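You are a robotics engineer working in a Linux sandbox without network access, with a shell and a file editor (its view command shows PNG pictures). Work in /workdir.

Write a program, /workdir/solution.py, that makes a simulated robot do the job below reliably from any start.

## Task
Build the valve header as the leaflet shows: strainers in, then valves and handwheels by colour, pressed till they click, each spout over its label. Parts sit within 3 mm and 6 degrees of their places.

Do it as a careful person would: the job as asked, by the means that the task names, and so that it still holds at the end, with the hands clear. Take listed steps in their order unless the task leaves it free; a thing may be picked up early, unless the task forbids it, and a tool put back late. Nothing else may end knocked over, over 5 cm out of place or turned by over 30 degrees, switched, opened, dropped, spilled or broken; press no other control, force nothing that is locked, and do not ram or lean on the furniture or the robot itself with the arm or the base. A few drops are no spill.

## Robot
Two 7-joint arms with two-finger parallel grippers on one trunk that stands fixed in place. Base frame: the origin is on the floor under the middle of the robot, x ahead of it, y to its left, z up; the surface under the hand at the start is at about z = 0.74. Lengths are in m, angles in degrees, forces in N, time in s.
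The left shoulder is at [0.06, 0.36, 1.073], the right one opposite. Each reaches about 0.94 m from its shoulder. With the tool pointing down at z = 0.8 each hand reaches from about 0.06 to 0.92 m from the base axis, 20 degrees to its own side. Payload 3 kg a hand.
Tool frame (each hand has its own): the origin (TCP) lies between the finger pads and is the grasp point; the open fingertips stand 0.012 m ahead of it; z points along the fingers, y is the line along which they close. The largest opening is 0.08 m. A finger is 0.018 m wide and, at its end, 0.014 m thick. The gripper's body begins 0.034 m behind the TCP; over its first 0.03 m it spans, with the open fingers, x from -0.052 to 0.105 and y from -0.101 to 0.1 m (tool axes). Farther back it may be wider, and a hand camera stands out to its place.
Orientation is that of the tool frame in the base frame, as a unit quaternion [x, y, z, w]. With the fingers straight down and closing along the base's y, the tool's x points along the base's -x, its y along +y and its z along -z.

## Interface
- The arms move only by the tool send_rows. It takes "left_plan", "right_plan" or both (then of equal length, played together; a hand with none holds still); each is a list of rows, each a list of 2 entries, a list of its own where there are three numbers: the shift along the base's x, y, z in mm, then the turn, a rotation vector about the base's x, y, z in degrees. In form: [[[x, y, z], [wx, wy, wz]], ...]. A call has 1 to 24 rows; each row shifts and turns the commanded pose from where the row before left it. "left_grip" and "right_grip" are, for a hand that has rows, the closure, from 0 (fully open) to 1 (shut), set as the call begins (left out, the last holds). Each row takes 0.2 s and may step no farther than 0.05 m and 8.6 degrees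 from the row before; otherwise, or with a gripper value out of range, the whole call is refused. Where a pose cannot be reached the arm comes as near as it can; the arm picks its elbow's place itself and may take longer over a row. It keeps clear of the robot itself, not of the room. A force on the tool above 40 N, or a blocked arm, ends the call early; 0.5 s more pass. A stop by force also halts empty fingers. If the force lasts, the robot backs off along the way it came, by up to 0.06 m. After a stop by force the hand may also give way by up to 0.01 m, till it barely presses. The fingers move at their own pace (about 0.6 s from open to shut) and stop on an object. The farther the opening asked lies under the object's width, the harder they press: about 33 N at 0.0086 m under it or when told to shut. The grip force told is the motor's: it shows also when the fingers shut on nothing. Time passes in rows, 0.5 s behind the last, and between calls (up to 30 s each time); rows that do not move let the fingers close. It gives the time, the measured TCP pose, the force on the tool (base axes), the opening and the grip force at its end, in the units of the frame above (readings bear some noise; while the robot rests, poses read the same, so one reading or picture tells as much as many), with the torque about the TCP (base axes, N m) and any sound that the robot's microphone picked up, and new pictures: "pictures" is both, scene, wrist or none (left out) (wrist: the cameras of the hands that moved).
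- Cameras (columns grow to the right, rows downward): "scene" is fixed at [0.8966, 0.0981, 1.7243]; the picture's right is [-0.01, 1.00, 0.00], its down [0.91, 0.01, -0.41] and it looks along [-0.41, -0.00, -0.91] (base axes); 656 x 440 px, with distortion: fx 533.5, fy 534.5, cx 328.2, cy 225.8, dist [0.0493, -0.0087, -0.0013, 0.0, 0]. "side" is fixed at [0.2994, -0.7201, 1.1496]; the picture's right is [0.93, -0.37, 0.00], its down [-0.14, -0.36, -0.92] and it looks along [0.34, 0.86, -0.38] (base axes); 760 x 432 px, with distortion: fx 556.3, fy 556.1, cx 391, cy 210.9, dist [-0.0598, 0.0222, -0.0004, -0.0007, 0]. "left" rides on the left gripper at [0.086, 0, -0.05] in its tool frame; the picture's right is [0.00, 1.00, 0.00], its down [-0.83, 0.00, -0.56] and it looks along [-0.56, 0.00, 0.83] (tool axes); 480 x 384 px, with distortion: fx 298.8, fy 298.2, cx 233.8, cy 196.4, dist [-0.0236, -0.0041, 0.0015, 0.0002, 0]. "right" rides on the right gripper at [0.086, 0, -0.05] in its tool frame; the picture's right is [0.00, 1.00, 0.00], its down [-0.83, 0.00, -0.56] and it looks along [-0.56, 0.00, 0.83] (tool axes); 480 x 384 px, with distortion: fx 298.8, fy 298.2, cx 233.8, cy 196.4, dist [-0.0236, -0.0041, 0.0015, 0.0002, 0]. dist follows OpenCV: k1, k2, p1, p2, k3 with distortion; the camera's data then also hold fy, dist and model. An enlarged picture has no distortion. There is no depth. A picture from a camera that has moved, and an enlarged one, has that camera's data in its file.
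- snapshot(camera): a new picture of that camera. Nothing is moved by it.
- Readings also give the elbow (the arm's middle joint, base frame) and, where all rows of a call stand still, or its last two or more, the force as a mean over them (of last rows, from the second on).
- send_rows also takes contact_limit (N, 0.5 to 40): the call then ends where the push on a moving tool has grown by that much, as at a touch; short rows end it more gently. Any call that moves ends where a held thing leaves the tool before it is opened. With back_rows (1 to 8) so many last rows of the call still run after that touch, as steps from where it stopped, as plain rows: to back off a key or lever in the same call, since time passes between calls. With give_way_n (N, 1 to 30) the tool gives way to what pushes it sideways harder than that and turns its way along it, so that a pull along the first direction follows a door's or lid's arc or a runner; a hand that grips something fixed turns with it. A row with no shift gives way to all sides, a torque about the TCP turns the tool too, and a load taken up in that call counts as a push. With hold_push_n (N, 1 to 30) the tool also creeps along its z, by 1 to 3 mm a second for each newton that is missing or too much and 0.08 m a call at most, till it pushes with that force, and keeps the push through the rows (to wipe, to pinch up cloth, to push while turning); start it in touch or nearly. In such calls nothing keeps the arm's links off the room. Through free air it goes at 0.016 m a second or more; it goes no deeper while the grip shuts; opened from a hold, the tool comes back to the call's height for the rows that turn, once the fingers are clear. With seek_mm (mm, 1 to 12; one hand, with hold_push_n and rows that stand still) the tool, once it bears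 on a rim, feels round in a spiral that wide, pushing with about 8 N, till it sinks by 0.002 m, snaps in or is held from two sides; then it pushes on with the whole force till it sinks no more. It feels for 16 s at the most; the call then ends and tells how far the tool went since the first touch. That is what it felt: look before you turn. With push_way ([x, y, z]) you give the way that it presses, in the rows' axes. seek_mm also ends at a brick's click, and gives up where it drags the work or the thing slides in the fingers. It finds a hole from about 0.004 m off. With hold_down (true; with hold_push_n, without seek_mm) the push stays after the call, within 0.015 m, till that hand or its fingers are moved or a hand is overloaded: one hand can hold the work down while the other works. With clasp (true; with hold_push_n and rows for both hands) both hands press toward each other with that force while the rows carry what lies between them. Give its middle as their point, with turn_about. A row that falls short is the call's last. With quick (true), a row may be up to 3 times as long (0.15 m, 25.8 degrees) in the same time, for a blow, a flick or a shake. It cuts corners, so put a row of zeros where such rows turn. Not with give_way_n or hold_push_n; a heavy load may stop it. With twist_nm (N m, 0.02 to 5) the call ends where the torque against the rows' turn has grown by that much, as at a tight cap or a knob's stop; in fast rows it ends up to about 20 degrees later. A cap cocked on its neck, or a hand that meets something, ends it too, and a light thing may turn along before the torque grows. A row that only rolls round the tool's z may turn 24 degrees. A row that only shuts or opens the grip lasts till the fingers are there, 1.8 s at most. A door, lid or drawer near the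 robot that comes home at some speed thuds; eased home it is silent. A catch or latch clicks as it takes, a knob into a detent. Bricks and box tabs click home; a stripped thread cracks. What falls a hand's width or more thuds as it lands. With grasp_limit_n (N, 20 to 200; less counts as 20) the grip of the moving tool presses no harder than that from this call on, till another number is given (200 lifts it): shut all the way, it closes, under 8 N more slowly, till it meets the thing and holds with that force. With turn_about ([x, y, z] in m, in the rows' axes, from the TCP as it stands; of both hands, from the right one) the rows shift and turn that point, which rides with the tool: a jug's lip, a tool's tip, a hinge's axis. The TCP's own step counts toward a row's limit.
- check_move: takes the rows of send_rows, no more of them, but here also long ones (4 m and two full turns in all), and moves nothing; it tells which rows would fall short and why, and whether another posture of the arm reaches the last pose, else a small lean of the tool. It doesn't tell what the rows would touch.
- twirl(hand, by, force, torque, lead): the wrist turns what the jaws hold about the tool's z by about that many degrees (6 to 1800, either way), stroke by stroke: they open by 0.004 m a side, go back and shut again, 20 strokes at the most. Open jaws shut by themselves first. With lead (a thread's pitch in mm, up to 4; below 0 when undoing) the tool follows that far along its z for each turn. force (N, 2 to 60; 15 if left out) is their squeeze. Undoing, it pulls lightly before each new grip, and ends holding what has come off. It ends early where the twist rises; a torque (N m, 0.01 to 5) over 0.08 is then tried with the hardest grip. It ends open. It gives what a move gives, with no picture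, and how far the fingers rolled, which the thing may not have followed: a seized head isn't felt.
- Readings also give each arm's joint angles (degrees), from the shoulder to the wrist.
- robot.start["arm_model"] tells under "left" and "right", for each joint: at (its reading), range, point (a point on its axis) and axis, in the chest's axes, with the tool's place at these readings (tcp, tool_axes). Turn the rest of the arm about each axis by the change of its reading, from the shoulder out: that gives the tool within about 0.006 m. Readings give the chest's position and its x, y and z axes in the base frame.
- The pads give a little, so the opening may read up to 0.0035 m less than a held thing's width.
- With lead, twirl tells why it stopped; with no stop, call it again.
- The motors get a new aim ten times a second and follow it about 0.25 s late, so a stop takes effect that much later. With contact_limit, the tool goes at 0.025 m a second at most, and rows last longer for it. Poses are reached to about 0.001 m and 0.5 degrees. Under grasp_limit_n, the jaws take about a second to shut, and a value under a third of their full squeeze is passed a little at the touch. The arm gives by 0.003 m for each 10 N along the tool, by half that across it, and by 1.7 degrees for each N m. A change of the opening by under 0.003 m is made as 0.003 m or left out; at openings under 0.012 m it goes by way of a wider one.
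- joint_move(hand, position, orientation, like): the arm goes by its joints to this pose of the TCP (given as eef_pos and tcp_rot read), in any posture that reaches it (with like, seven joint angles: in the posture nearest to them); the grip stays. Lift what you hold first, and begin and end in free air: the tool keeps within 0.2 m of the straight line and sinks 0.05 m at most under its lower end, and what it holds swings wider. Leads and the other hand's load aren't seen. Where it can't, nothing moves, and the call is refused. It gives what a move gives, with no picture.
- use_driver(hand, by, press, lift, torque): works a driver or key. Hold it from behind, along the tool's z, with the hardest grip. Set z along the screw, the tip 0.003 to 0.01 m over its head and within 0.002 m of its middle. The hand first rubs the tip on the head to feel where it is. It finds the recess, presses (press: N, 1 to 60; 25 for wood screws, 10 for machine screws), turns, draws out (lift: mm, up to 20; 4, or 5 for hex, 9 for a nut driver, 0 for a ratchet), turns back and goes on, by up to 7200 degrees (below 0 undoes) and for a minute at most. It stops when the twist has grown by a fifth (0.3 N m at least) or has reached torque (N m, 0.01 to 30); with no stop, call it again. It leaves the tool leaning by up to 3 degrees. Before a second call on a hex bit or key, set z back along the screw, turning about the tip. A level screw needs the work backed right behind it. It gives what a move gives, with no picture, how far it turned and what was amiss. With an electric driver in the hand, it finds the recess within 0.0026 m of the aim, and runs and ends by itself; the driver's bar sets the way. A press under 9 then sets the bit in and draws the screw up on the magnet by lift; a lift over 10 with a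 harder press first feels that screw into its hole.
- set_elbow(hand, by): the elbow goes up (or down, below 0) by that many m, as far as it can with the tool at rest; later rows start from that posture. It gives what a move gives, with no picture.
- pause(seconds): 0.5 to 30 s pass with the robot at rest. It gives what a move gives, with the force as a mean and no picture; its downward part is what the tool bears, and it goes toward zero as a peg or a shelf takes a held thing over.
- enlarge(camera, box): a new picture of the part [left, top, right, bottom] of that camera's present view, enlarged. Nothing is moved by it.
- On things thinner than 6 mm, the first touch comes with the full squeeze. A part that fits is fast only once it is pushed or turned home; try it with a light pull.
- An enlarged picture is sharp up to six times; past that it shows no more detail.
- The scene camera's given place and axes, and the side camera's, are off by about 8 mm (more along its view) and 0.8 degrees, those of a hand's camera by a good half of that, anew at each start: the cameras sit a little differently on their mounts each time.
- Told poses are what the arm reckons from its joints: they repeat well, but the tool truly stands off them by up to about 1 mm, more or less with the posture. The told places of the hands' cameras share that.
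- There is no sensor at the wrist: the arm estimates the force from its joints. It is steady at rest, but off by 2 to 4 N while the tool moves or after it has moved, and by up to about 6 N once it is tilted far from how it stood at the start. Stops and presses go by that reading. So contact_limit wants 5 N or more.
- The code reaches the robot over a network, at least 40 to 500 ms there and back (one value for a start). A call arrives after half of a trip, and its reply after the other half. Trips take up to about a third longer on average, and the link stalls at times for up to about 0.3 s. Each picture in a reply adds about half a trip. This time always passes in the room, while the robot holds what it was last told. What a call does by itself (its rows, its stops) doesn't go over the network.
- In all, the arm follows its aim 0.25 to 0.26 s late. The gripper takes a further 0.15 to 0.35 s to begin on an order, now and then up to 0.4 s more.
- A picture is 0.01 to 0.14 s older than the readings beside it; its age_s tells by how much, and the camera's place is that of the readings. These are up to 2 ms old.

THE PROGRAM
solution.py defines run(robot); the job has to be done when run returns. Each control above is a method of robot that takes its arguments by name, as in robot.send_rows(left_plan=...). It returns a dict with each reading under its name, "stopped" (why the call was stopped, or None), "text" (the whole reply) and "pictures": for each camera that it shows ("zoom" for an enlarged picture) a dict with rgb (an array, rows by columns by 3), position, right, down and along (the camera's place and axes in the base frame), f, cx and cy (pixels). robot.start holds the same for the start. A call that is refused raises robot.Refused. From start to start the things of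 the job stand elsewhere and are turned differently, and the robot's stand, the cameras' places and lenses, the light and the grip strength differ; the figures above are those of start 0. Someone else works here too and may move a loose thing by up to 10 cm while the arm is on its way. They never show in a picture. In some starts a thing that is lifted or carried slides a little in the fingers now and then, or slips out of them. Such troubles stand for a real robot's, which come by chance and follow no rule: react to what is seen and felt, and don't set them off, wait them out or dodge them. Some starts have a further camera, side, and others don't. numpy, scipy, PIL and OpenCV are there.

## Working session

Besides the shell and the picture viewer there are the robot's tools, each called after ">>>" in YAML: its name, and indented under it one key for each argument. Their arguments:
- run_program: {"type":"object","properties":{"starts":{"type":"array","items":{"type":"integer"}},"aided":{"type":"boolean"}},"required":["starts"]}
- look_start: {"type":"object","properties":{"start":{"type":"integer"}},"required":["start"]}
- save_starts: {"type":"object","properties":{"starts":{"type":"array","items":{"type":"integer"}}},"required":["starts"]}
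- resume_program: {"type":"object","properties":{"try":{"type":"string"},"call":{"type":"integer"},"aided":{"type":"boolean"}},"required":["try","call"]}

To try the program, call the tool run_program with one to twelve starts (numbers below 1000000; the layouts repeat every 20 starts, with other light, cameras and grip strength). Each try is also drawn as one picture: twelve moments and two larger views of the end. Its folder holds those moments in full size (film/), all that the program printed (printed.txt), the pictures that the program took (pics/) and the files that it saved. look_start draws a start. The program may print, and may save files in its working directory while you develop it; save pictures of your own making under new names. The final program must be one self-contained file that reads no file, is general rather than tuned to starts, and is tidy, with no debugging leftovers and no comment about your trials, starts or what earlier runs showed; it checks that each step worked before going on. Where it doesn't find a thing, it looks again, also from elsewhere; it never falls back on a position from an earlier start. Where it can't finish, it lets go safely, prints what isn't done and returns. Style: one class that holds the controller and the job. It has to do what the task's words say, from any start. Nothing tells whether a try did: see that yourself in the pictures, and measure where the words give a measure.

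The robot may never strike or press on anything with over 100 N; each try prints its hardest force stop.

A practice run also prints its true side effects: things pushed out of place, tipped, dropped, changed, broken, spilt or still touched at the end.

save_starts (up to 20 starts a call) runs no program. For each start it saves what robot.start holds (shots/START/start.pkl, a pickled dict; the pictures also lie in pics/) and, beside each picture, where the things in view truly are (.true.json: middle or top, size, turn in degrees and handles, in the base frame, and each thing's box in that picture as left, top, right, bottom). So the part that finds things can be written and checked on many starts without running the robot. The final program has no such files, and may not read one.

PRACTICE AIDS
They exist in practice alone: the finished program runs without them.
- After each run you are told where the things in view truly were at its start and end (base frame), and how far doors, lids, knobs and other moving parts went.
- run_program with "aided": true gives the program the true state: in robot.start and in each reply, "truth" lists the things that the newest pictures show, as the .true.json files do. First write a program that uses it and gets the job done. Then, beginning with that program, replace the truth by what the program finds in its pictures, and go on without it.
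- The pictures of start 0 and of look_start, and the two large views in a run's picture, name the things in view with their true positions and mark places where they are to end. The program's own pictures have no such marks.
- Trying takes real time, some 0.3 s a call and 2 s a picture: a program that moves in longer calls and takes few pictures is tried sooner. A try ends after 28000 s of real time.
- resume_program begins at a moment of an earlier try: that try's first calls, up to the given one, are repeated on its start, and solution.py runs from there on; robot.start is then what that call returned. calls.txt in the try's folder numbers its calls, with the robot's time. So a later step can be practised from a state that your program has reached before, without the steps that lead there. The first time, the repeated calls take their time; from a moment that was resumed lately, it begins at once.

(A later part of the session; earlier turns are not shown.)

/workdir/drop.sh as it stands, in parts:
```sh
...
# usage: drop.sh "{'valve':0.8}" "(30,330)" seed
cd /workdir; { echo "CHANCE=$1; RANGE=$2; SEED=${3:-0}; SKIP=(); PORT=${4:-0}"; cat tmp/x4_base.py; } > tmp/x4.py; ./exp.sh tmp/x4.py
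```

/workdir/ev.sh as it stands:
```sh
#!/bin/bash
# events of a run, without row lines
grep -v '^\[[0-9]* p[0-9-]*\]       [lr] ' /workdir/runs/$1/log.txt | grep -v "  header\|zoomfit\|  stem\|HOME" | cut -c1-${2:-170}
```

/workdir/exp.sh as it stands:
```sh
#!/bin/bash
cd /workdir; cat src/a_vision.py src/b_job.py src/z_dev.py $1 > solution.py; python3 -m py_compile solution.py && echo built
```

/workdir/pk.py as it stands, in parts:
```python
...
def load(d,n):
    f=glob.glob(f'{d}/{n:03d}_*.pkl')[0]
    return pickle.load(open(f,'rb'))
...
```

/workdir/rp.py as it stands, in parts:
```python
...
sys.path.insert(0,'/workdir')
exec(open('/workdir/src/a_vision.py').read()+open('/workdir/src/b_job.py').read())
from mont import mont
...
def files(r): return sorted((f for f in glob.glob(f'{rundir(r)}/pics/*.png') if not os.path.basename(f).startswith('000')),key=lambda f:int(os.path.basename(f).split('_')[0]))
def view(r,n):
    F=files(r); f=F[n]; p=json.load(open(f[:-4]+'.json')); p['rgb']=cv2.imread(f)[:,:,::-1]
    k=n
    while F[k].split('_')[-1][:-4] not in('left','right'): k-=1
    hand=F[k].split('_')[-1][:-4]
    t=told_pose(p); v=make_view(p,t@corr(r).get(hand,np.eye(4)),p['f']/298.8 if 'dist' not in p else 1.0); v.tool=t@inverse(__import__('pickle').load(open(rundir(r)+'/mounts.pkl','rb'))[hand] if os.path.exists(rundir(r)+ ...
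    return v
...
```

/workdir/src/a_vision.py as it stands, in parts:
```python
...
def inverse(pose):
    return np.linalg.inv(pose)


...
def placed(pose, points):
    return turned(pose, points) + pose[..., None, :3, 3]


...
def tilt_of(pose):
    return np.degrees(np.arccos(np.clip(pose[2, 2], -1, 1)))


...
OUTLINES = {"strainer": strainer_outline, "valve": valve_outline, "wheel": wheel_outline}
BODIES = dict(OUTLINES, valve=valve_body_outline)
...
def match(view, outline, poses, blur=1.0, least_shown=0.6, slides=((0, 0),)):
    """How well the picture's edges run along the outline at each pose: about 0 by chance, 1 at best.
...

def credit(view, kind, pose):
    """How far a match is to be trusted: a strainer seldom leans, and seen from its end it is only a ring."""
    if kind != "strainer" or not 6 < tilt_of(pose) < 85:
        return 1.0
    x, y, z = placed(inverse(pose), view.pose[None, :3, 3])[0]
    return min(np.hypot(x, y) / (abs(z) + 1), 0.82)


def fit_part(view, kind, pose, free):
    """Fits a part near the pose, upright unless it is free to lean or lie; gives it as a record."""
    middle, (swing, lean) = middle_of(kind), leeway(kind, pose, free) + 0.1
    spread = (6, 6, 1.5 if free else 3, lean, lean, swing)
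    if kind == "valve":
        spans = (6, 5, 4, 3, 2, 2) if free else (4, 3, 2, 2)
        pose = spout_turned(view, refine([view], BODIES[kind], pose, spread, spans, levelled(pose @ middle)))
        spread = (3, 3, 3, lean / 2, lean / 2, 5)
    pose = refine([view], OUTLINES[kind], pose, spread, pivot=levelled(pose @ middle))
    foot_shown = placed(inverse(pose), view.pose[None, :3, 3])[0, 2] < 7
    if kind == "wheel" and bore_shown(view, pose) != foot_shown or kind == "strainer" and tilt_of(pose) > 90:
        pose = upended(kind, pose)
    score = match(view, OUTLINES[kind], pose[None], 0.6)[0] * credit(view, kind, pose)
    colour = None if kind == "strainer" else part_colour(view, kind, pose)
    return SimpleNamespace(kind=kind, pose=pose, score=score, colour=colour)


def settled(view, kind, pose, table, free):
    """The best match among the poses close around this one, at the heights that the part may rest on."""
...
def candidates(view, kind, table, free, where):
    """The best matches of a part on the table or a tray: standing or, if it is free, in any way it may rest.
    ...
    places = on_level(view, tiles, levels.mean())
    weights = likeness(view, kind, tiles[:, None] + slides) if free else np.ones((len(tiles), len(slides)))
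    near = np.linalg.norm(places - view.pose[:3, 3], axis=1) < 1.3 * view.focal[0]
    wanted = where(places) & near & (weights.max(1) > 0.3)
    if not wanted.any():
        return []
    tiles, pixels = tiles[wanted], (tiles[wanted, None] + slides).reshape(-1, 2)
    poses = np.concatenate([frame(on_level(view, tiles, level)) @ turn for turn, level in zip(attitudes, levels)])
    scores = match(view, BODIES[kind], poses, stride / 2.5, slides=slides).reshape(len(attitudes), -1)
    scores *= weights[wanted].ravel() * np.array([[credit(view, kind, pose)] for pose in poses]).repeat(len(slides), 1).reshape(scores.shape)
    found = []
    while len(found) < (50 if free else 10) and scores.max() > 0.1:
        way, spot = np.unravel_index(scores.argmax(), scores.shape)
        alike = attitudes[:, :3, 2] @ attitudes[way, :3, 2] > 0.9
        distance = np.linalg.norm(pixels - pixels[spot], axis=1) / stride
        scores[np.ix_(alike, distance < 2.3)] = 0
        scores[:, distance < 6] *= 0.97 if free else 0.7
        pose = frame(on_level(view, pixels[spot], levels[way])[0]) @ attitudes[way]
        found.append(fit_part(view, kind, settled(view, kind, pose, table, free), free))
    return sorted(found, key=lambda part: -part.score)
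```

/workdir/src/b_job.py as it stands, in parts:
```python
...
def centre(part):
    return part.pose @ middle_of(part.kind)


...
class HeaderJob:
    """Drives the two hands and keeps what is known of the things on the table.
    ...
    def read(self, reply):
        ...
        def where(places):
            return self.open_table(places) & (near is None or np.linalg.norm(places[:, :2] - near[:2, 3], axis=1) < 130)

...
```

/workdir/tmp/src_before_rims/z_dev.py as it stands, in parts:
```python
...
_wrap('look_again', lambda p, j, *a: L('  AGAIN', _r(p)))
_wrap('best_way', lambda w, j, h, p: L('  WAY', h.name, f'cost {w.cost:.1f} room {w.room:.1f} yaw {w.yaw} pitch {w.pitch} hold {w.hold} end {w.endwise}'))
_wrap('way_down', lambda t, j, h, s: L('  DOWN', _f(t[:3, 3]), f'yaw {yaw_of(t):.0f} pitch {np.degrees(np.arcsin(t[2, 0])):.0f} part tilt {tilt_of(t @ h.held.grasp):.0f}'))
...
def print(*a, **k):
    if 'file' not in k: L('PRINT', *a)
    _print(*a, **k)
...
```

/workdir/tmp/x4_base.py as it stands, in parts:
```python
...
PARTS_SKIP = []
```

```bash
cd /workdir && python3 - <<'EOF'
a=open('src/a_vision.py').read()
def rep(s,old,new):
    assert s.count(old)==1,(s.count(old),old)
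    return s.replace(old,new)
a=rep(a,'''def credit(view, kind, pose):
    """How far a match is to be trusted: a strainer seldom leans, and seen from its end it is only a ring."""
    if kind != "strainer" or not 6 < tilt_of(pose) < 85:
        return 1.0
    x, y, z = placed(inverse(pose), view.pose[None, :3, 3])[0]
    return min(np.hypot(x, y) / (abs(z) + 1), 0.82)
''','''def credit(view, kind, poses):
    """How far a match at each pose is trusted: a strainer seldom leans, and seen from its end it is only a ring."""
    x, y, z = np.abs(inverse(poses) @ view.pose)[:, :3, 3].T
    upright = np.abs(poses[:, 2, 2])
    leaning = (kind == "strainer") & (upright > 0.09) & (upright < 0.99)
    return np.where(leaning, np.minimum(np.hypot(x, y) / (z + 1), 0.82), 1.0)
''')
a=rep(a,"score = match(view, OUTLINES[kind], pose[None], 0.6)[0] * credit(view, kind, pose)","score = (match(view, OUTLINES[kind], pose[None], 0.6) * credit(view, kind, pose[None]))[0]")
i=a.index("    scores = match(view, BODIES[kind], poses, stride / 2.5"); j=a.index("    found = []\n    while len(found)")
a=a[:i]+'''    scores = match(view, BODIES[kind], poses, stride / 2.5, slides=slides)
    scores = (scores * credit(view, kind, poses).repeat(len(slides))).reshape(len(attitudes), -1)
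    scores *= weights[wanted].ravel()
'''+a[j:]
open('src/a_vision.py','w').write(a)
EOF
cat > tmp/t17.py <<'EOF'
import rp
from rp import *
import time,pickle
cases=pickle.load(open('tmp/cases.pkl','rb'))
def conf(z,p):
    starts=[p.pose,settled(z,p.kind,p.pose,740,True)]
    return max((fit_part(z,p.kind,s,True) for s in starts),key=lambda f:f.score)
res=[]
for r,n,c,tilt,sc,e in cases[::2]:
    F=files(r); k=n
    while F[k].split('_')[-1][:-4] not in('left','right'): k-=1
    v=view(r,k); z=view(r,n); t=time.time()
    cs=candidates(v,'strainer',740,True,lambda p:np.linalg.norm(p[:,:2]-c[:2],axis=1)<130); t=time.time()-t
    cs=[p for p in cs if np.linalg.norm(centre(p)[:2,3]-c[:2])<20 and p.score>0.3]
    out=None
    for i,p in enumerate(cs[:4]):
        q=conf(z,p)
        if q.score>0.5: out=q;break
    if out is None: print(r,n,'none',len(cs)); continue
    E=np.linalg.norm(centre(out)[:3,3]-c); res.append((E,e,out.score,sc,t))
    if tilt_of(out.pose)<85 or E>5: print(r,n,i,f'tilt {tilt_of(out.pose):.0f} score {out.score:.2f} err {E:.1f} was {e:.1f}')
print(np.mean(res,0))
for n in (47,55,62,67,69,71,73,75,84,86,88):
    v=view('23_9',n); c=np.array((667,-215,757.))
    cs=candidates(v,'strainer',740,True,lambda p:np.linalg.norm(p[:,:2]-c[:2],axis=1)<130)
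    print(n,[(round(float(p.score),2),centre(p)[:3,3].round().tolist(),round(tilt_of(p.pose))) for p in cs if np.linalg.norm(centre(p)[:2,3]-c[:2])<16][:2])
EOF
PYTHONPATH=$PYTHONPATH:.:tmp python3 tmp/t17.py
```

```text
023_1 87 0 tilt 90 score 0.67 err 8.3 was 8.4
023_8 300 none 6
023_9 33 none 1
023_9 162 0 tilt 90 score 0.54 err 5.5 was 0.8
[1.89 1.72 0.71 0.68 3.85]
47 [(0.26, [666.0, -215.0, 758.0], 46), (0.22, [659.0, -222.0, 753.0], 90)]
55 [(0.33, [670.0, -215.0, 757.0], 60), (0.33, [671.0, -216.0, 757.0], 59)]
62 [(0.42, [662.0, -219.0, 758.0], 54), (0.38, [664.0, -216.0, 756.0], 56)]
67 [(0.34, [664.0, -215.0, 756.0], 59), (0.3, [666.0, -217.0, 757.0], 54)]
69 [(0.39, [663.0, -216.0, 757.0], 57), (0.39, [662.0, -219.0, 758.0], 55)]
71 [(0.59, [668.0, -215.0, 756.0], 54), (0.59, [668.0, -215.0, 756.0], 54)]
73 [(0.5, [664.0, -217.0, 758.0], 56), (0.5, [664.0, -217.0, 758.0], 56)]
75 [(0.59, [668.0, -215.0, 757.0], 54), (0.59, [668.0, -215.0, 757.0], 54)]
84 [(0.54, [668.0, -209.0, 755.0], 63), (0.53, [668.0, -209.0, 755.0], 63)]
86 [(0.56, [668.0, -207.0, 756.0], 64), (0.56, [668.0, -207.0, 756.0], 64)]
88 [(0.58, [668.0, -207.0, 756.0], 64), (0.58, [668.0, -207.0, 756.0], 64)]
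```

```bash
cd /workdir && sed -i "s/pitch {w.pitch} hold {w.hold} end {w.endwise}/pitch {w.pitch} hold {w.hold} end {w.endwise} aside {w.aside} high {w.lowest > 0}/" src/z_dev.py && cat >> tmp/x4_base.py <<'EOF'
_inst2 = HeaderJob.install
HeaderJob.install = lambda j, kind, port, room: None if kind in PARTS_SKIP else _inst2(j, kind, port, room)
EOF
sed -i 's/SKIP=();/SKIP=${5:-()};/' drop.sh && cat drop.sh && ./drop.sh "{'strainer':1.0}" "(30,170)" 3 0 "('valve','wheel')"
```

```text
#!/bin/bash
# usage: drop.sh "{'valve':0.8}" "(30,330)" seed
cd /workdir; { echo "CHANCE=$1; RANGE=$2; SEED=${3:-0}; SKIP=${5:-()}; PORT=${4:-0}"; cat tmp/x4_base.py; } > tmp/x4.py; ./exp.sh tmp/x4.py
built
```

>>> run_program:
  starts: [9,1,8,14]
  aided: true

```text
start 9: the program ran to its end; ended at 1437 s after 680 calls; force stops 1, the hardest at 40 N; side effects: none; picture: runs/028_start9/film.png
truly, at the start (base frame, m): copper header middle [0.621, -0.01, 0.778], turned -85.0 degrees; mesh strainer middle [0.681, -0.256, 0.764], turned -90.0 degrees; mesh strainer middle [0.681, -0.302, 0.764], turned -90.0 degrees; mesh strainer middle [0.681, -0.348, 0.764], turned -90.0 degrees; mesh strainer middle [0.681, -0.394, 0.764], turned -90.0 degrees; red push-fit valve middle [0.662, 0.235, 0.781], turned -90.0 degrees; red handwheel middle [0.623, -0.28, 0.753], turned -90.0 degrees; blue push-fit valve middle [0.572, 0.335, 0.781], turned -90.0 degrees; blue handwheel middle [0.557, -0.37, 0.753], turned -90.0 degrees; yellow push-fit valve middle [0.662, 0.335, 0.781], turned -90.0 degrees; yellow handwheel middle [0.623, -0.37, 0.753], turned -90.0 degrees; green push-fit valve middle [0.572, 0.235, 0.781], turned -90.0 degrees; green handwheel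 middle [0.557, -0.28, 0.753], turned -90.0 degrees; handwheel tray middle [0.615, -0.325, 0.747], turned -90.0 degrees; valve tray middle [0.615, 0.285, 0.747], turned -90.0 degrees; header leaflet middle [0.824, -0.052, 0.873], turned -90.0 degrees
truly, at the end (base frame, m): copper header middle [0.62, -0.01, 0.778], turned -85.0 degrees; mesh strainer middle [0.631, 0.112, 0.809], turned 158.0 degrees; mesh strainer middle [0.65, -0.127, 0.809], turned -80.0 degrees; mesh strainer middle [0.644, -0.048, 0.809], turned -85.0 degrees; mesh strainer middle [0.637, 0.031, 0.809], turned -72.0 degrees; red push-fit valve middle [0.662, 0.235, 0.781], turned -90.0 degrees; red handwheel middle [0.623, -0.281, 0.753], turned -90.0 degrees; blue push-fit valve middle [0.572, 0.335, 0.781], turned -90.0 degrees; blue handwheel middle [0.556, -0.371, 0.753], turned -90.0 degrees; yellow push-fit valve middle [0.662, 0.335, 0.781], turned -90.0 degrees; yellow handwheel middle [0.622, -0.371, 0.753], turned -90.0 degrees; green push-fit valve middle [0.572, 0.235, 0.781], turned -90.0 degrees; green handwheel middle [0.557, -0.281, 0.753], turned -90.0 degrees; handwheel tray middle [0.614, -0.326, 0.747], turned -90.0 degrees; valve tray middle [0.615, 0.285, 0.747], turned -90.0 degrees
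strainer 1: the strainer slipped out of the right hand
strainer 2: the strainer slipped out of the right hand
strainer 3: the strainer slipped out of the right hand
strainer 4: the fingers did not close on the strainer
strainer 4: the fingers did not close on the strainer
strainer 4: the fingers did not close on the strainer
strainer 4: the fingers did not close on the strainer
strainer 4: the fingers did not close on the strainer
strainer 4 has to wait: there is no room to take the strainer
strainer 4: the fingers did not close on the strainer
strainer 4: the fingers did not close on the strainer
strainer 4: something is in the right hand's way
strainer 4: the fingers did not close on the strainer
strainer 4: something is in the left hand's way
strainer 4: the fingers did not close on the strainer
strainer 4: the fingers did not close on the strainer
strainer 4: the fingers did not close on the strainer
strainer 4: the fingers did not close on the strainer
strainer 4: the fingers did not close on the strainer
strainer 4: something is in the left hand's way
strainer 4: something is in the right hand's way
strainer 4: something is in the right hand's way
strainer 4: the fingers did not close on the strainer
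strainer 4: the fingers did not close on the strainer
strainer 4: the fingers did not close on the strainer
strainer 4: the fingers did not close on the strainer
strainer 4: the fingers did not close on the strainer
strainer 4: something is in the left hand's way
strainer 4: the fingers did not close on the strainer
strainer 4: the fingers did not close on the strainer
strainer 4: the fingers did not close on the strainer
strainer 4: something is in the left hand's way
strainer 4: the left hand did not get where it was sent: out of reach
Not done: valve 1, valve 2, valve 3, valve 4, wheel 1, wheel 2, wheel 3, wheel 4
calls 680 time 1436 cpu 167

start 1: the program ran to its end; ended at 392 s after 284 calls; force stops 0; side effects: none; picture: runs/028_start1/film.png
truly, at the start (base frame, m): copper header middle [0.617, 0.092, 0.778], turned -93.0 degrees; mesh strainer middle [0.681, -0.156, 0.764], turned -90.0 degrees; mesh strainer middle [0.681, -0.202, 0.764], turned -90.0 degrees; mesh strainer middle [0.681, -0.248, 0.764], turned -90.0 degrees; mesh strainer middle [0.681, -0.294, 0.764], turned -90.0 degrees; red push-fit valve middle [0.662, 0.335, 0.781], turned -90.0 degrees; red handwheel middle [0.623, -0.18, 0.753], turned -90.0 degrees; blue push-fit valve middle [0.572, 0.435, 0.781], turned -90.0 degrees; blue handwheel middle [0.557, -0.27, 0.753], turned -90.0 degrees; yellow push-fit valve middle [0.662, 0.435, 0.781], turned -90.0 degrees; yellow handwheel middle [0.623, -0.27, 0.753], turned -90.0 degrees; green push-fit valve middle [0.572, 0.335, 0.781], turned -90.0 degrees; green handwheel middle [0.557, -0.18, 0.753], turned -90.0 degrees; handwheel tray middle [0.615, -0.225, 0.747], turned -90.0 degrees; valve tray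 middle [0.615, 0.385, 0.747], turned -90.0 degrees; header leaflet middle [0.83, 0.048, 0.873], turned -92.0 degrees
truly, at the end (base frame, m): copper header middle [0.617, 0.092, 0.778], turned -93.0 degrees; mesh strainer middle [0.63, -0.03, 0.809], turned -96.0 degrees; mesh strainer middle [0.635, 0.051, 0.809], turned -92.0 degrees; mesh strainer middle [0.64, 0.13, 0.809], turned -93.0 degrees; mesh strainer middle [0.644, 0.21, 0.809], turned -92.0 degrees; red push-fit valve middle [0.662, 0.335, 0.781], turned -90.0 degrees; red handwheel middle [0.623, -0.18, 0.753], turned -90.0 degrees; blue push-fit valve middle [0.572, 0.435, 0.781], turned -90.0 degrees; blue handwheel middle [0.557, -0.27, 0.753], turned -90.0 degrees; yellow push-fit valve middle [0.662, 0.435, 0.781], turned -90.0 degrees; yellow handwheel middle [0.623, -0.27, 0.753], turned -90.0 degrees; green push-fit valve middle [0.572, 0.335, 0.781], turned -90.0 degrees; green handwheel middle [0.557, -0.18, 0.753], turned -90.0 degrees; valve tray middle [0.615, 0.385, 0.747], turned -90.0 degrees
strainer 1: the strainer slipped out of the right hand
strainer 2: the strainer slipped out of the right hand
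strainer 3: the strainer slipped out of the right hand
strainer 4: the strainer slipped out of the right hand
Not done: valve 1, valve 2, valve 3, valve 4, wheel 1, wheel 2, wheel 3, wheel 4
calls 284 time 392 cpu 33

start 8: the program ran to its end; ended at 424 s after 290 calls; force stops 0; side effects: none; picture: runs/028_start8/film.png
truly, at the start (base frame, m): copper header middle [0.659, 0.025, 0.778], turned -95.0 degrees; mesh strainer middle [0.721, -0.198, 0.764], turned -84.0 degrees; mesh strainer middle [0.725, -0.244, 0.764], turned -84.0 degrees; mesh strainer middle [0.73, -0.29, 0.764], turned -84.0 degrees; mesh strainer middle [0.735, -0.335, 0.764], turned -84.0 degrees; red push-fit valve middle [0.712, 0.285, 0.781], turned -90.0 degrees; red handwheel middle [0.665, -0.228, 0.753], turned -84.0 degrees; blue push-fit valve middle [0.622, 0.385, 0.781], turned -90.0 degrees; blue handwheel middle [0.609, -0.324, 0.753], turned -84.0 degrees; yellow push-fit valve middle [0.712, 0.385, 0.781], turned -90.0 degrees; yellow handwheel middle [0.675, -0.317, 0.753], turned -84.0 degrees; green push-fit valve middle [0.622, 0.285, 0.781], turned -90.0 degrees; green handwheel middle [0.6, -0.234, 0.753], turned -84.0 degrees; handwheel tray middle [0.662, -0.273, 0.747], turned -84.0 degrees; valve tray middle [0.665, 0.335, 0.747], turned -90.0 degrees; header leaflet middle [0.894, 0.019, 0.873], turned -90.0 degrees
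truly, at the end (base frame, m): copper header middle [0.659, 0.025, 0.778], turned -95.0 degrees; mesh strainer middle [0.67, -0.096, 0.809], turned -89.0 degrees; mesh strainer middle [0.677, -0.017, 0.809], turned -89.0 degrees; mesh strainer middle [0.683, 0.063, 0.809], turned -88.0 degrees; mesh strainer middle [0.69, 0.143, 0.809], turned -88.0 degrees; red push-fit valve middle [0.712, 0.285, 0.781], turned -90.0 degrees; red handwheel middle [0.664, -0.271, 0.753], turned -77.0 degrees; blue push-fit valve middle [0.622, 0.385, 0.781], turned -90.0 degrees; blue handwheel middle [0.609, -0.324, 0.753], turned -84.0 degrees; yellow push-fit valve middle [0.712, 0.385, 0.781], turned -90.0 degrees; yellow handwheel middle [0.675, -0.317, 0.753], turned -84.0 degrees; green push-fit valve middle [0.622, 0.285, 0.781], turned -90.0 degrees; green handwheel middle [0.6, -0.234, 0.753], turned -84.0 degrees; valve tray middle [0.665, 0.335, 0.747], turned -90.0 degrees
strainer 1: the strainer slipped out of the right hand
strainer 2: the strainer slipped out of the right hand
strainer 3: the strainer slipped out of the right hand
strainer 4: the strainer slipped out of the right hand
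Not done: valve 1, valve 2, valve 3, valve 4, wheel 1, wheel 2, wheel 3, wheel 4
calls 290 time 424 cpu 32

start 14: the program ran to its end; ended at 356 s after 275 calls; force stops 0; side effects: none; picture: runs/028_start14/film.png
truly, at the start (base frame, m): copper header middle [0.617, 0.08, 0.778], turned -102.0 degrees; mesh strainer middle [0.686, -0.16, 0.764], turned -95.0 degrees; mesh strainer middle [0.682, -0.206, 0.764], turned -95.0 degrees; mesh strainer middle [0.679, -0.252, 0.764], turned -95.0 degrees; mesh strainer middle [0.675, -0.297, 0.764], turned -95.0 degrees; red push-fit valve middle [0.662, 0.335, 0.781], turned -90.0 degrees; red handwheel middle [0.626, -0.179, 0.753], turned -95.0 degrees; blue push-fit valve middle [0.572, 0.435, 0.781], turned -90.0 degrees; blue handwheel middle [0.553, -0.263, 0.753], turned -95.0 degrees; yellow push-fit valve middle [0.662, 0.435, 0.781], turned -90.0 degrees; yellow handwheel middle [0.619, -0.269, 0.753], turned -95.0 degrees; green push-fit valve middle [0.572, 0.335, 0.781], turned -90.0 degrees; green handwheel middle [0.561, -0.174, 0.753], turned -95.0 degrees; handwheel tray middle [0.615, -0.223, 0.747], turned -95.0 degrees; valve tray middle [0.615, 0.385, 0.747], turned -90.0 degrees; header leaflet middle [0.832, 0.089, 0.873], turned -90.0 degrees
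truly, at the end (base frame, m): copper header middle [0.617, 0.08, 0.778], turned -102.0 degrees; mesh strainer middle [0.611, -0.042, 0.809], turned -107.0 degrees; mesh strainer middle [0.629, 0.037, 0.809], turned -110.0 degrees; mesh strainer middle [0.645, 0.114, 0.809], turned -108.0 degrees; mesh strainer middle [0.663, 0.193, 0.809], turned -110.0 degrees; red push-fit valve middle [0.662, 0.335, 0.781], turned -90.0 degrees; red handwheel middle [0.626, -0.179, 0.753], turned -95.0 degrees; blue push-fit valve middle [0.572, 0.435, 0.781], turned -90.0 degrees; blue handwheel middle [0.553, -0.263, 0.753], turned -95.0 degrees; yellow push-fit valve middle [0.662, 0.435, 0.781], turned -90.0 degrees; yellow handwheel middle [0.619, -0.269, 0.753], turned -95.0 degrees; green push-fit valve middle [0.572, 0.335, 0.781], turned -90.0 degrees; green handwheel middle [0.561, -0.174, 0.753], turned -95.0 degrees; valve tray middle [0.615, 0.385, 0.747], turned -90.0 degrees
strainer 1: the strainer slipped out of the right hand
strainer 2: the strainer slipped out of the right hand
strainer 3: the strainer slipped out of the right hand
strainer 4: the strainer slipped out of the right hand
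Not done: valve 1, valve 2, valve 3, valve 4, wheel 1, wheel 2, wheel 3, wheel 4
calls 275 time 356 cpu 31
```

```bash
cd /workdir && ./ev.sh 028_start9 175 | grep -v "confirm 0" | grep -n "DROP\|LIES\|PRINT\|pick\|AGAIN" | sed -n 1,75p | cut -c1-150; grep -n "stopped\|force" runs/028_start9/log.txt | grep -v "contact\|touch" | head
```

```text
7:[22 p11] pick right strainer None 0.82 681.0 -256.3 744.9 r 0.0 -0.0 -0.0 None 0
9:[25 p13]   AGAIN strainer None 0.89 680.6 -256.0 763.8 tilt 0 head -0
11:[28 p14]   AGAIN strainer None 0.77 680.8 -255.9 763.5 tilt 0 head -0
13:[35 p14] DROP strainer None 656.1 -148.3 884.1 r -0.0 -0.1 4.2
14:[37 p15]    LIES mesh strainer 705 -209 749 tilt 90 yaw 48.0
15:[37 p15]    LIES mesh strainer 681 -302 764 tilt 0 yaw -90.0
16:[37 p15]    LIES mesh strainer 681 -348 764 tilt 0 yaw -90.0
17:[37 p15]    LIES mesh strainer 681 -394 764 tilt 0 yaw -90.0
18:[39 p15] PRINT strainer 1: the strainer slipped out of the right hand
26:[49 p24] pick right strainer None 0.85 680.8 -302.2 744.6 r 0.0 -0.0 -0.0 None 0
28:[52 p26]   AGAIN strainer None 0.90 680.7 -302.0 763.5 tilt 0 head -0
30:[55 p27]   AGAIN strainer None 0.72 680.7 -302.0 763.6 tilt 0 head -0
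36:[79 p33] pick right strainer None 0.89 680.8 -348.2 744.8 r -0.0 -0.0 -0.0 None 0
38:[82 p35]   AGAIN strainer None 0.92 680.7 -348.0 763.8 tilt 0 head -0
40:[85 p36]   AGAIN strainer None 0.74 680.8 -347.8 763.6 tilt 0 head -0
42:[92 p36] DROP strainer None 673.0 -285.5 882.6 r -0.1 -0.2 1.0
43:[94 p37]    LIES mesh strainer 705 -209 749 tilt 90 yaw 48.0
44:[94 p37]    LIES mesh strainer 652 -127 809 tilt 0 yaw -80.0
45:[94 p37]    LIES mesh strainer 678 -323 764 tilt 0 yaw -89.0
46:[94 p37]    LIES mesh strainer 681 -394 764 tilt 0 yaw -90.0
47:[96 p37] PRINT strainer 2: the strainer slipped out of the right hand
55:[107 p47] pick right strainer None 0.89 676.3 -322.8 746.6 r -0.0 -0.0 0.0 None 0
57:[110 p49]   AGAIN strainer None 0.92 677.5 -323.0 763.7 tilt 0 head -0
59:[113 p50]   AGAIN strainer None 0.72 677.4 -323.0 763.6 tilt 0 head -0
65:[137 p56] pick right strainer None 0.83 679.1 -392.9 747.3 r -0.0 -0.0 0.0 None 0
67:[140 p58]   AGAIN strainer None 0.91 680.8 -393.9 763.8 tilt 0 head -0
69:[143 p59]   AGAIN strainer None 0.76 680.7 -393.9 763.7 tilt 0 head -0
71:[150 p59] DROP strainer None 673.7 -322.6 882.3 r -0.0 0.0 0.8
72:[152 p60]    LIES mesh strainer 705 -209 749 tilt 90 yaw 48.0
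73:[152 p60]    LIES mesh strainer 652 -127 809 tilt 0 yaw -80.0
74:[152 p60]    LIES mesh strainer 645 -48 809 tilt 0 yaw -85.0
75:[152 p60]    LIES mesh strainer 676 -350 764 tilt 0 yaw -89.0
76:[154 p60] PRINT strainer 3: the strainer slipped out of the right hand
79:[159 p64] pick right strainer None 0.89 674.9 -350.1 746.9 r -0.0 -0.0 -0.0 None 0
81:[162 p66]   AGAIN strainer None 0.92 675.8 -350.3 763.8 tilt 0 head -0
83:[165 p67]   AGAIN strainer None 0.71 676.0 -350.3 763.6 tilt 0 head -0
91:[189 p73] pick right strainer None 0.71 719.5 -222.0 748.5 r -102.9 39.4 102.9 None 0
94:[192 p75]   AGAIN strainer None 0.78 705.5 -208.7 748.6 tilt 90 head -42
97:[196 p77]   AGAIN strainer None 0.82 705.4 -208.5 748.4 tilt 90 head -42
98:[200 p77] PRINT strainer 4: the fingers did not close on the strainer
101:[200 p77] pick right strainer None 0.82 691.3 -195.8 748.4 r 32.9 85.6 -32.9 None 0
104:[203 p79]   AGAIN strainer None 0.75 704.8 -209.9 748.4 tilt 90 head -38
107:[207 p81]   AGAIN strainer None 0.82 704.5 -209.7 748.1 tilt 90 head -38
108:[211 p81] PRINT strainer 4: the fingers did not close on the strainer
111:[211 p81] pick right strainer None 0.82 689.6 -197.9 748.1 r 29.9 86.3 -30.0 None 0
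116:[217 p86]   AGAIN strainer None 0.77 710.0 -202.9 748.2 tilt 90 head -39
119:[221 p88]   AGAIN strainer None 0.83 709.5 -202.8 747.9 tilt 90 head -39
120:[225 p88] PRINT strainer 4: the fingers did not close on the strainer
123:[225 p88] pick right strainer None 0.83 694.7 -190.8 747.9 r 30.7 86.1 -30.7 None 0
126:[228 p90]   AGAIN strainer None 0.72 703.0 -209.1 750.9 tilt 90 head -38
129:[232 p92]   AGAIN strainer None 0.81 704.1 -209.9 748.1 tilt 90 head -38
130:[236 p92] PRINT strainer 4: the fingers did not close on the strainer
133:[236 p92] pick right strainer None 0.81 689.2 -198.2 748.1 r 29.7 86.4 -29.7 None 0
139:[244 p99]   AGAIN strainer None 0.78 709.8 -200.0 748.3 tilt 90 head -39
142:[248 p101]   AGAIN strainer None 0.81 709.6 -199.8 748.2 tilt 90 head -39
143:[252 p101] PRINT strainer 4: the fingers did not close on the strainer
146:[252 p101] pick right strainer None 0.81 694.8 -187.9 748.2 r 30.3 86.2 -30.4 None 0
149:[255 p103]   AGAIN strainer None 0.72 711.6 -195.8 748.4 tilt 90 head -46
151:[255 p103] PRINT strainer 4 has to wait: there is no room to take the strainer
155:[255 p103] pick right strainer None 0.72 698.3 -182.3 748.3 r 35.6 84.8 -35.6 None -20
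158:[258 p105]   AGAIN strainer None 0.75 711.5 -195.7 748.4 tilt 90 head -46
161:[262 p107]   AGAIN strainer None 0.82 711.2 -195.6 748.5 tilt 90 head -45
162:[266 p107] PRINT strainer 4: the fingers did not close on the strainer
165:[266 p107] pick right strainer None 0.82 697.9 -182.0 748.5 r 35.5 84.8 -35.5 None -20
168:[269 p109]   AGAIN strainer None 0.64 705.4 -202.5 748.0 tilt 90 head -42
171:[273 p111]   AGAIN strainer None 0.83 704.4 -202.7 748.1 tilt 90 head -45
172:[277 p111] PRINT strainer 4: the fingers did not close on the strainer
175:[277 p111] pick right strainer None 0.83 690.9 -189.2 748.1 r 35.1 84.9 -35.2 None -20
180:[284 p117]   AGAIN strainer None 0.76 711.3 -192.3 748.3 tilt 90 head -48
183:[284 p117] pick right strainer None 0.54 704.1 -184.8 748.9 r 37.3 84.3 -37.3 None -20
186:[287 p119]   AGAIN strainer None 0.60 714.7 -196.3 748.9 tilt 90 head -48
189:[293 p121]   AGAIN strainer None 0.81 711.0 -192.1 748.0 tilt 90 head -48
192:[297 p123]   AGAIN strainer None 0.81 710.8 -192.2 748.1 tilt 90 head -48
193:[300 p123] PRINT strainer 4: something is in the right hand's way
196:[300 p123] pick right strainer None 0.81 698.1 -178.2 748.1 r 37.4 84.2 -37.4 None -20
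462:[289 p119]       r 12 715.6 -195.6 781.6 yaw -27.7 pitch -0.4 F 1.3 -1.1 -0.8 w 32.0  stopped in row 12 (right hand): the force on the tool change
463:[290 p119]       r 3 715.4 -195.9 778.8 yaw -27.9 pitch -0.2 F 1.2 -0.7 -0.5 w 32.0  stopped in row 3 (right hand): the force on the tool changed
473:[299 p123]       r 6 711.1 -192.1 759.5 yaw -27.9 pitch -14.1 F -0.4 0.6 3.2 w 32.0  stopped in row 5 (right hand): the force on the tool changed
474:[300 p123]       r 3 711.4 -191.9 759.0 yaw -27.8 pitch -14.2 F -0.2 1.2 0.4 w 32.0  stopped in row 3 (right hand): the force on the tool changed
488:[307 p125]       r 12 703.9 -186.6 790.6 yaw 146.2 pitch 0.2 F 0.9 0.2 0.1 w 32.0  stopped in row 9 (right hand): the force on the tool changed
489:[308 p125]       r 4 704.8 -186.3 787.2 yaw 146.0 pitch 0.1 F 1.8 -0.3 -0.2 w 32.0  stopped in row 3 (right hand): the force on the tool changed
511:[323 p129]       l 12 661.8 -150.5 828.3 yaw -28.0 pitch -0.1 F -0.5 -0.8 1.9 w 32.2  stopped in row 6 (left hand): the force on the tool changed 
512:[324 p129]       l 9 662.0 -150.7 828.3 yaw -28.0 pitch -0.1 F -1.1 0.0 1.4 w 32.2  stopped in row 3 (left hand): the force on the tool changed 
533:[338 p133]       r 4 703.8 -186.2 773.1 yaw 144.2 pitch 14.0 F 1.5 0.0 -0.5 w 32.0  stopped in row 4 (right hand): the force on the tool changed
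565:[356 p141]       l 12 668.6 -143.1 797.1 yaw 143.7 pitch -0.1 F -1.1 0.9 2.4 w 32.2  stopped in row 9 (left hand): the force on the tool changed 
```

```bash
cd /workdir && sed -n '/^\[189 p73\] pick/,/^\[211 p81\] PRINT/p' runs/028_start9/log.txt | grep -v "confirm\|zoomfit" | cut -c1-150; grep "PRINT\|WAY" runs/028_start9/log.txt | grep -B1 PRINT | grep WAY | cut -c1-120 | head -30; grep "w [0-9.]* .*40\|above" runs/028_start9/log.txt | grep -i "stopped" | grep -v "changed" | cut -c1-200 | head -3; python3 rp.py 28_9 "[74,76,78,80,87,91]" 3
```

```text
[189 p73] pick right strainer None 0.71 719.5 -222.0 748.5 r -102.9 39.4 102.9 None 0
[189 p73]   WAY right cost 23.6 room 2.7 yaw -30.0 pitch -14 hold 28 end False aside 0 high True
[190 p73]       r 17 699.1 -203.0 854.2 yaw -29.8 pitch -0.0 F 0.5 -0.5 0.4 w 31.8  
[192 p75]   AGAIN strainer None 0.78 705.5 -208.7 748.6 tilt 90 head -42
[192 p75]   WAY right cost 23.6 room 2.9 yaw -30.0 pitch -14 hold 28 end False aside 0 high True
[193 p75]       r 3 699.1 -202.9 854.2 yaw -29.8 pitch -0.0 F 0.6 -0.5 0.3 w 31.8  
[194 p75]       r 12 698.9 -202.7 776.0 yaw -29.8 pitch -0.0 F 0.5 0.4 0.5 w 31.8  
[196 p77]   AGAIN strainer None 0.82 705.4 -208.5 748.4 tilt 90 head -42
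[197 p77]       r 5 698.7 -202.2 778.6 yaw -30.1 pitch -13.9 F 0.5 -0.3 -0.1 w 31.8  
[198 p77]       r 4 698.6 -202.4 769.1 yaw -30.1 pitch -13.9 F 1.0 0.8 0.1 w 31.8  
[199 p77]       r 1 698.7 -201.9 770.9 yaw -30.1 pitch -13.9 F 1.1 0.4 4.6 w 0.0  
[200 p77]       r 1 699.1 -202.7 768.8 yaw -30.1 pitch -13.9 F 0.3 -1.1 -0.6 w 32.0  
[200 p77] PRINT strainer 4: the fingers did not close on the strainer
[200 p77]   WAY left cost 26.3 room 1.2 yaw -26.0 pitch -14 hold 19 end False aside 0 high True
[200 p77]   WAY right cost 24.6 room 1.2 yaw -26.0 pitch -14 hold 19 end False aside 0 high True
[200 p77] pick right strainer None 0.82 691.3 -195.8 748.4 r 32.9 85.6 -32.9 None 0
[200 p77]   WAY right cost 24.6 room 1.2 yaw -26.0 pitch -14 hold 19 end False aside 0 high True
[201 p77]       r 13 705.4 -208.4 854.3 yaw -26.1 pitch 0.2 F 1.3 -0.2 0.4 w 32.0  
[203 p79]   AGAIN strainer None 0.75 704.8 -209.9 748.4 tilt 90 head -38
[203 p79]   WAY right cost 24.1 room 1.1 yaw -26.0 pitch -14 hold 19 end False aside 0 high True
[204 p79]       r 3 705.1 -209.7 854.6 yaw -26.1 pitch 0.2 F 0.7 0.0 -0.2 w 32.0  
[205 p79]       r 12 705.4 -210.0 775.5 yaw -26.1 pitch 0.2 F 0.5 -0.7 -0.1 w 32.0  
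[207 p81]   AGAIN strainer None 0.82 704.5 -209.7 748.1 tilt 90 head -38
[208 p81]       r 5 704.4 -209.3 779.0 yaw -26.1 pitch -14.2 F 0.6 -0.4 -1.3 w 32.0  
[209 p81]       r 4 704.0 -209.5 769.5 yaw -26.1 pitch -14.2 F 1.3 0.0 0.1 w 32.0  
[210 p81]       r 1 704.3 -209.6 770.8 yaw -26.1 pitch -14.2 F 0.7 -0.6 3.1 w 0.0  
[211 p81]       r 1 704.1 -209.5 769.3 yaw -26.1 pitch -14.2 F 1.1 -1.4 0.5 w 32.0  
[211 p81] PRINT strainer 4: the fingers did not close on the strainer
[25 p13]   WAY right cost 1.3 room 6.9 yaw 0.0 pitch 0.0 hold 35.5 end False aside 0.0 high False
[82 p35]   WAY right cost 1.2 room 7.1 yaw 0.0 pitch 0.0 hold 35.5 end False aside 0.0 high False
[140 p58]   WAY right cost 1.2 room 7.6 yaw 0.0 pitch 0.0 hold 35.5 end False aside 0.0 high False
[192 p75]   WAY right cost 23.6 room 2.9 yaw -30.0 pitch -14 hold 28 end False aside 0 high True
[203 p79]   WAY right cost 24.1 room 1.1 yaw -26.0 pitch -14 hold 19 end False aside 0 high True
[217 p86]   WAY right cost 23.4 room 4.8 yaw -24.0 pitch -14 hold 28 end False aside 0 high True
[228 p90]   WAY right cost 27.7 room 1.6 yaw -20.0 pitch -14 hold 7 end False aside 0 high True
[244 p99]   WAY right cost 24.3 room 2.5 yaw -22.0 pitch -14 hold 19 end False aside 0 high True
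[255 p103]   WAY right cost 44.1 room -3.0 yaw -26.0 pitch -14 hold 28 end False aside 0 high True
[258 p105]   WAY right cost 44.2 room -3.0 yaw -26.0 pitch -14 hold 28 end False aside 0 high True
[269 p109]   WAY right cost 29.6 room 4.8 yaw -26.0 pitch -14 hold 28 end False aside 0 high True
[293 p121]   WAY right cost 51.0 room -8.4 yaw -28.0 pitch -14 hold 19 end False aside 0 high False
[305 p125]   WAY right cost 58.2 room -5.7 yaw 146.0 pitch 14 hold 7 end False aside 0 high True
[321 p129]   WAY left cost 55.7 room -8.0 yaw -28.0 pitch -14 hold 19 end False aside 0 high False
[330 p131]   WAY right cost 62.2 room -5.2 yaw 144.0 pitch 14 hold 7 end False aside 0 high True
[353 p141]   WAY left cost 63.8 room -7.2 yaw 144.0 pitch 14 hold 7 end False aside 0 high True
[371 p145]   WAY right cost 60.1 room -6.8 yaw 148.0 pitch 28 hold 28 end False aside 0 high True
[387 p149]   WAY right cost 65.9 room -6.8 yaw 148.0 pitch 28 hold 28 end False aside 0 high True
[401 p153]   WAY right cost 72.1 room -6.8 yaw 148.0 pitch 28 hold 28 end False aside 0 high True
[417 p157]   WAY left cost 66.0 room -9.1 yaw -28.0 pitch -28 hold 7 end False aside 0 high True
[432 p161]   WAY right cost 69.1 room -13.4 yaw -28.0 pitch -14 hold 19 end False aside 0 high False
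[443 p165]   WAY right cost 69.1 room -11.7 yaw -28.0 pitch -14 hold 19 end False aside 0 high False
[456 p169]   WAY right cost 71.3 room -7.7 yaw 144.0 pitch 14 hold 7 end False aside 0 high True
[470 p173]   WAY left cost 68.9 room -8.3 yaw -28.0 pitch -28 hold 7 end False aside 0 high True
[489 p177]   WAY right cost 73.6 room -10.9 yaw 140.0 pitch 28 hold 19 end False aside 0 high True
[503 p181]   WAY left cost 72.9 room -11.9 yaw -28.0 pitch -28 hold 19 end False aside 0 high True
[529 p194]   WAY right cost 51.0 room -4.3 yaw 150.0 pitch 28 hold 28 end False aside 0 high True
[545 p198]   WAY left cost 38.7 room 0.9 yaw -28.0 pitch -14 hold 28 end False aside 0 high True
[554 p200]   WAY right cost 40.3 room 0.3 yaw -28.0 pitch -14 hold 28 end False aside 0 high True
[569 p208]   WAY right cost 57.8 room -4.8 yaw -24.0 pitch -14 hold 28 end False aside 0 high True
```

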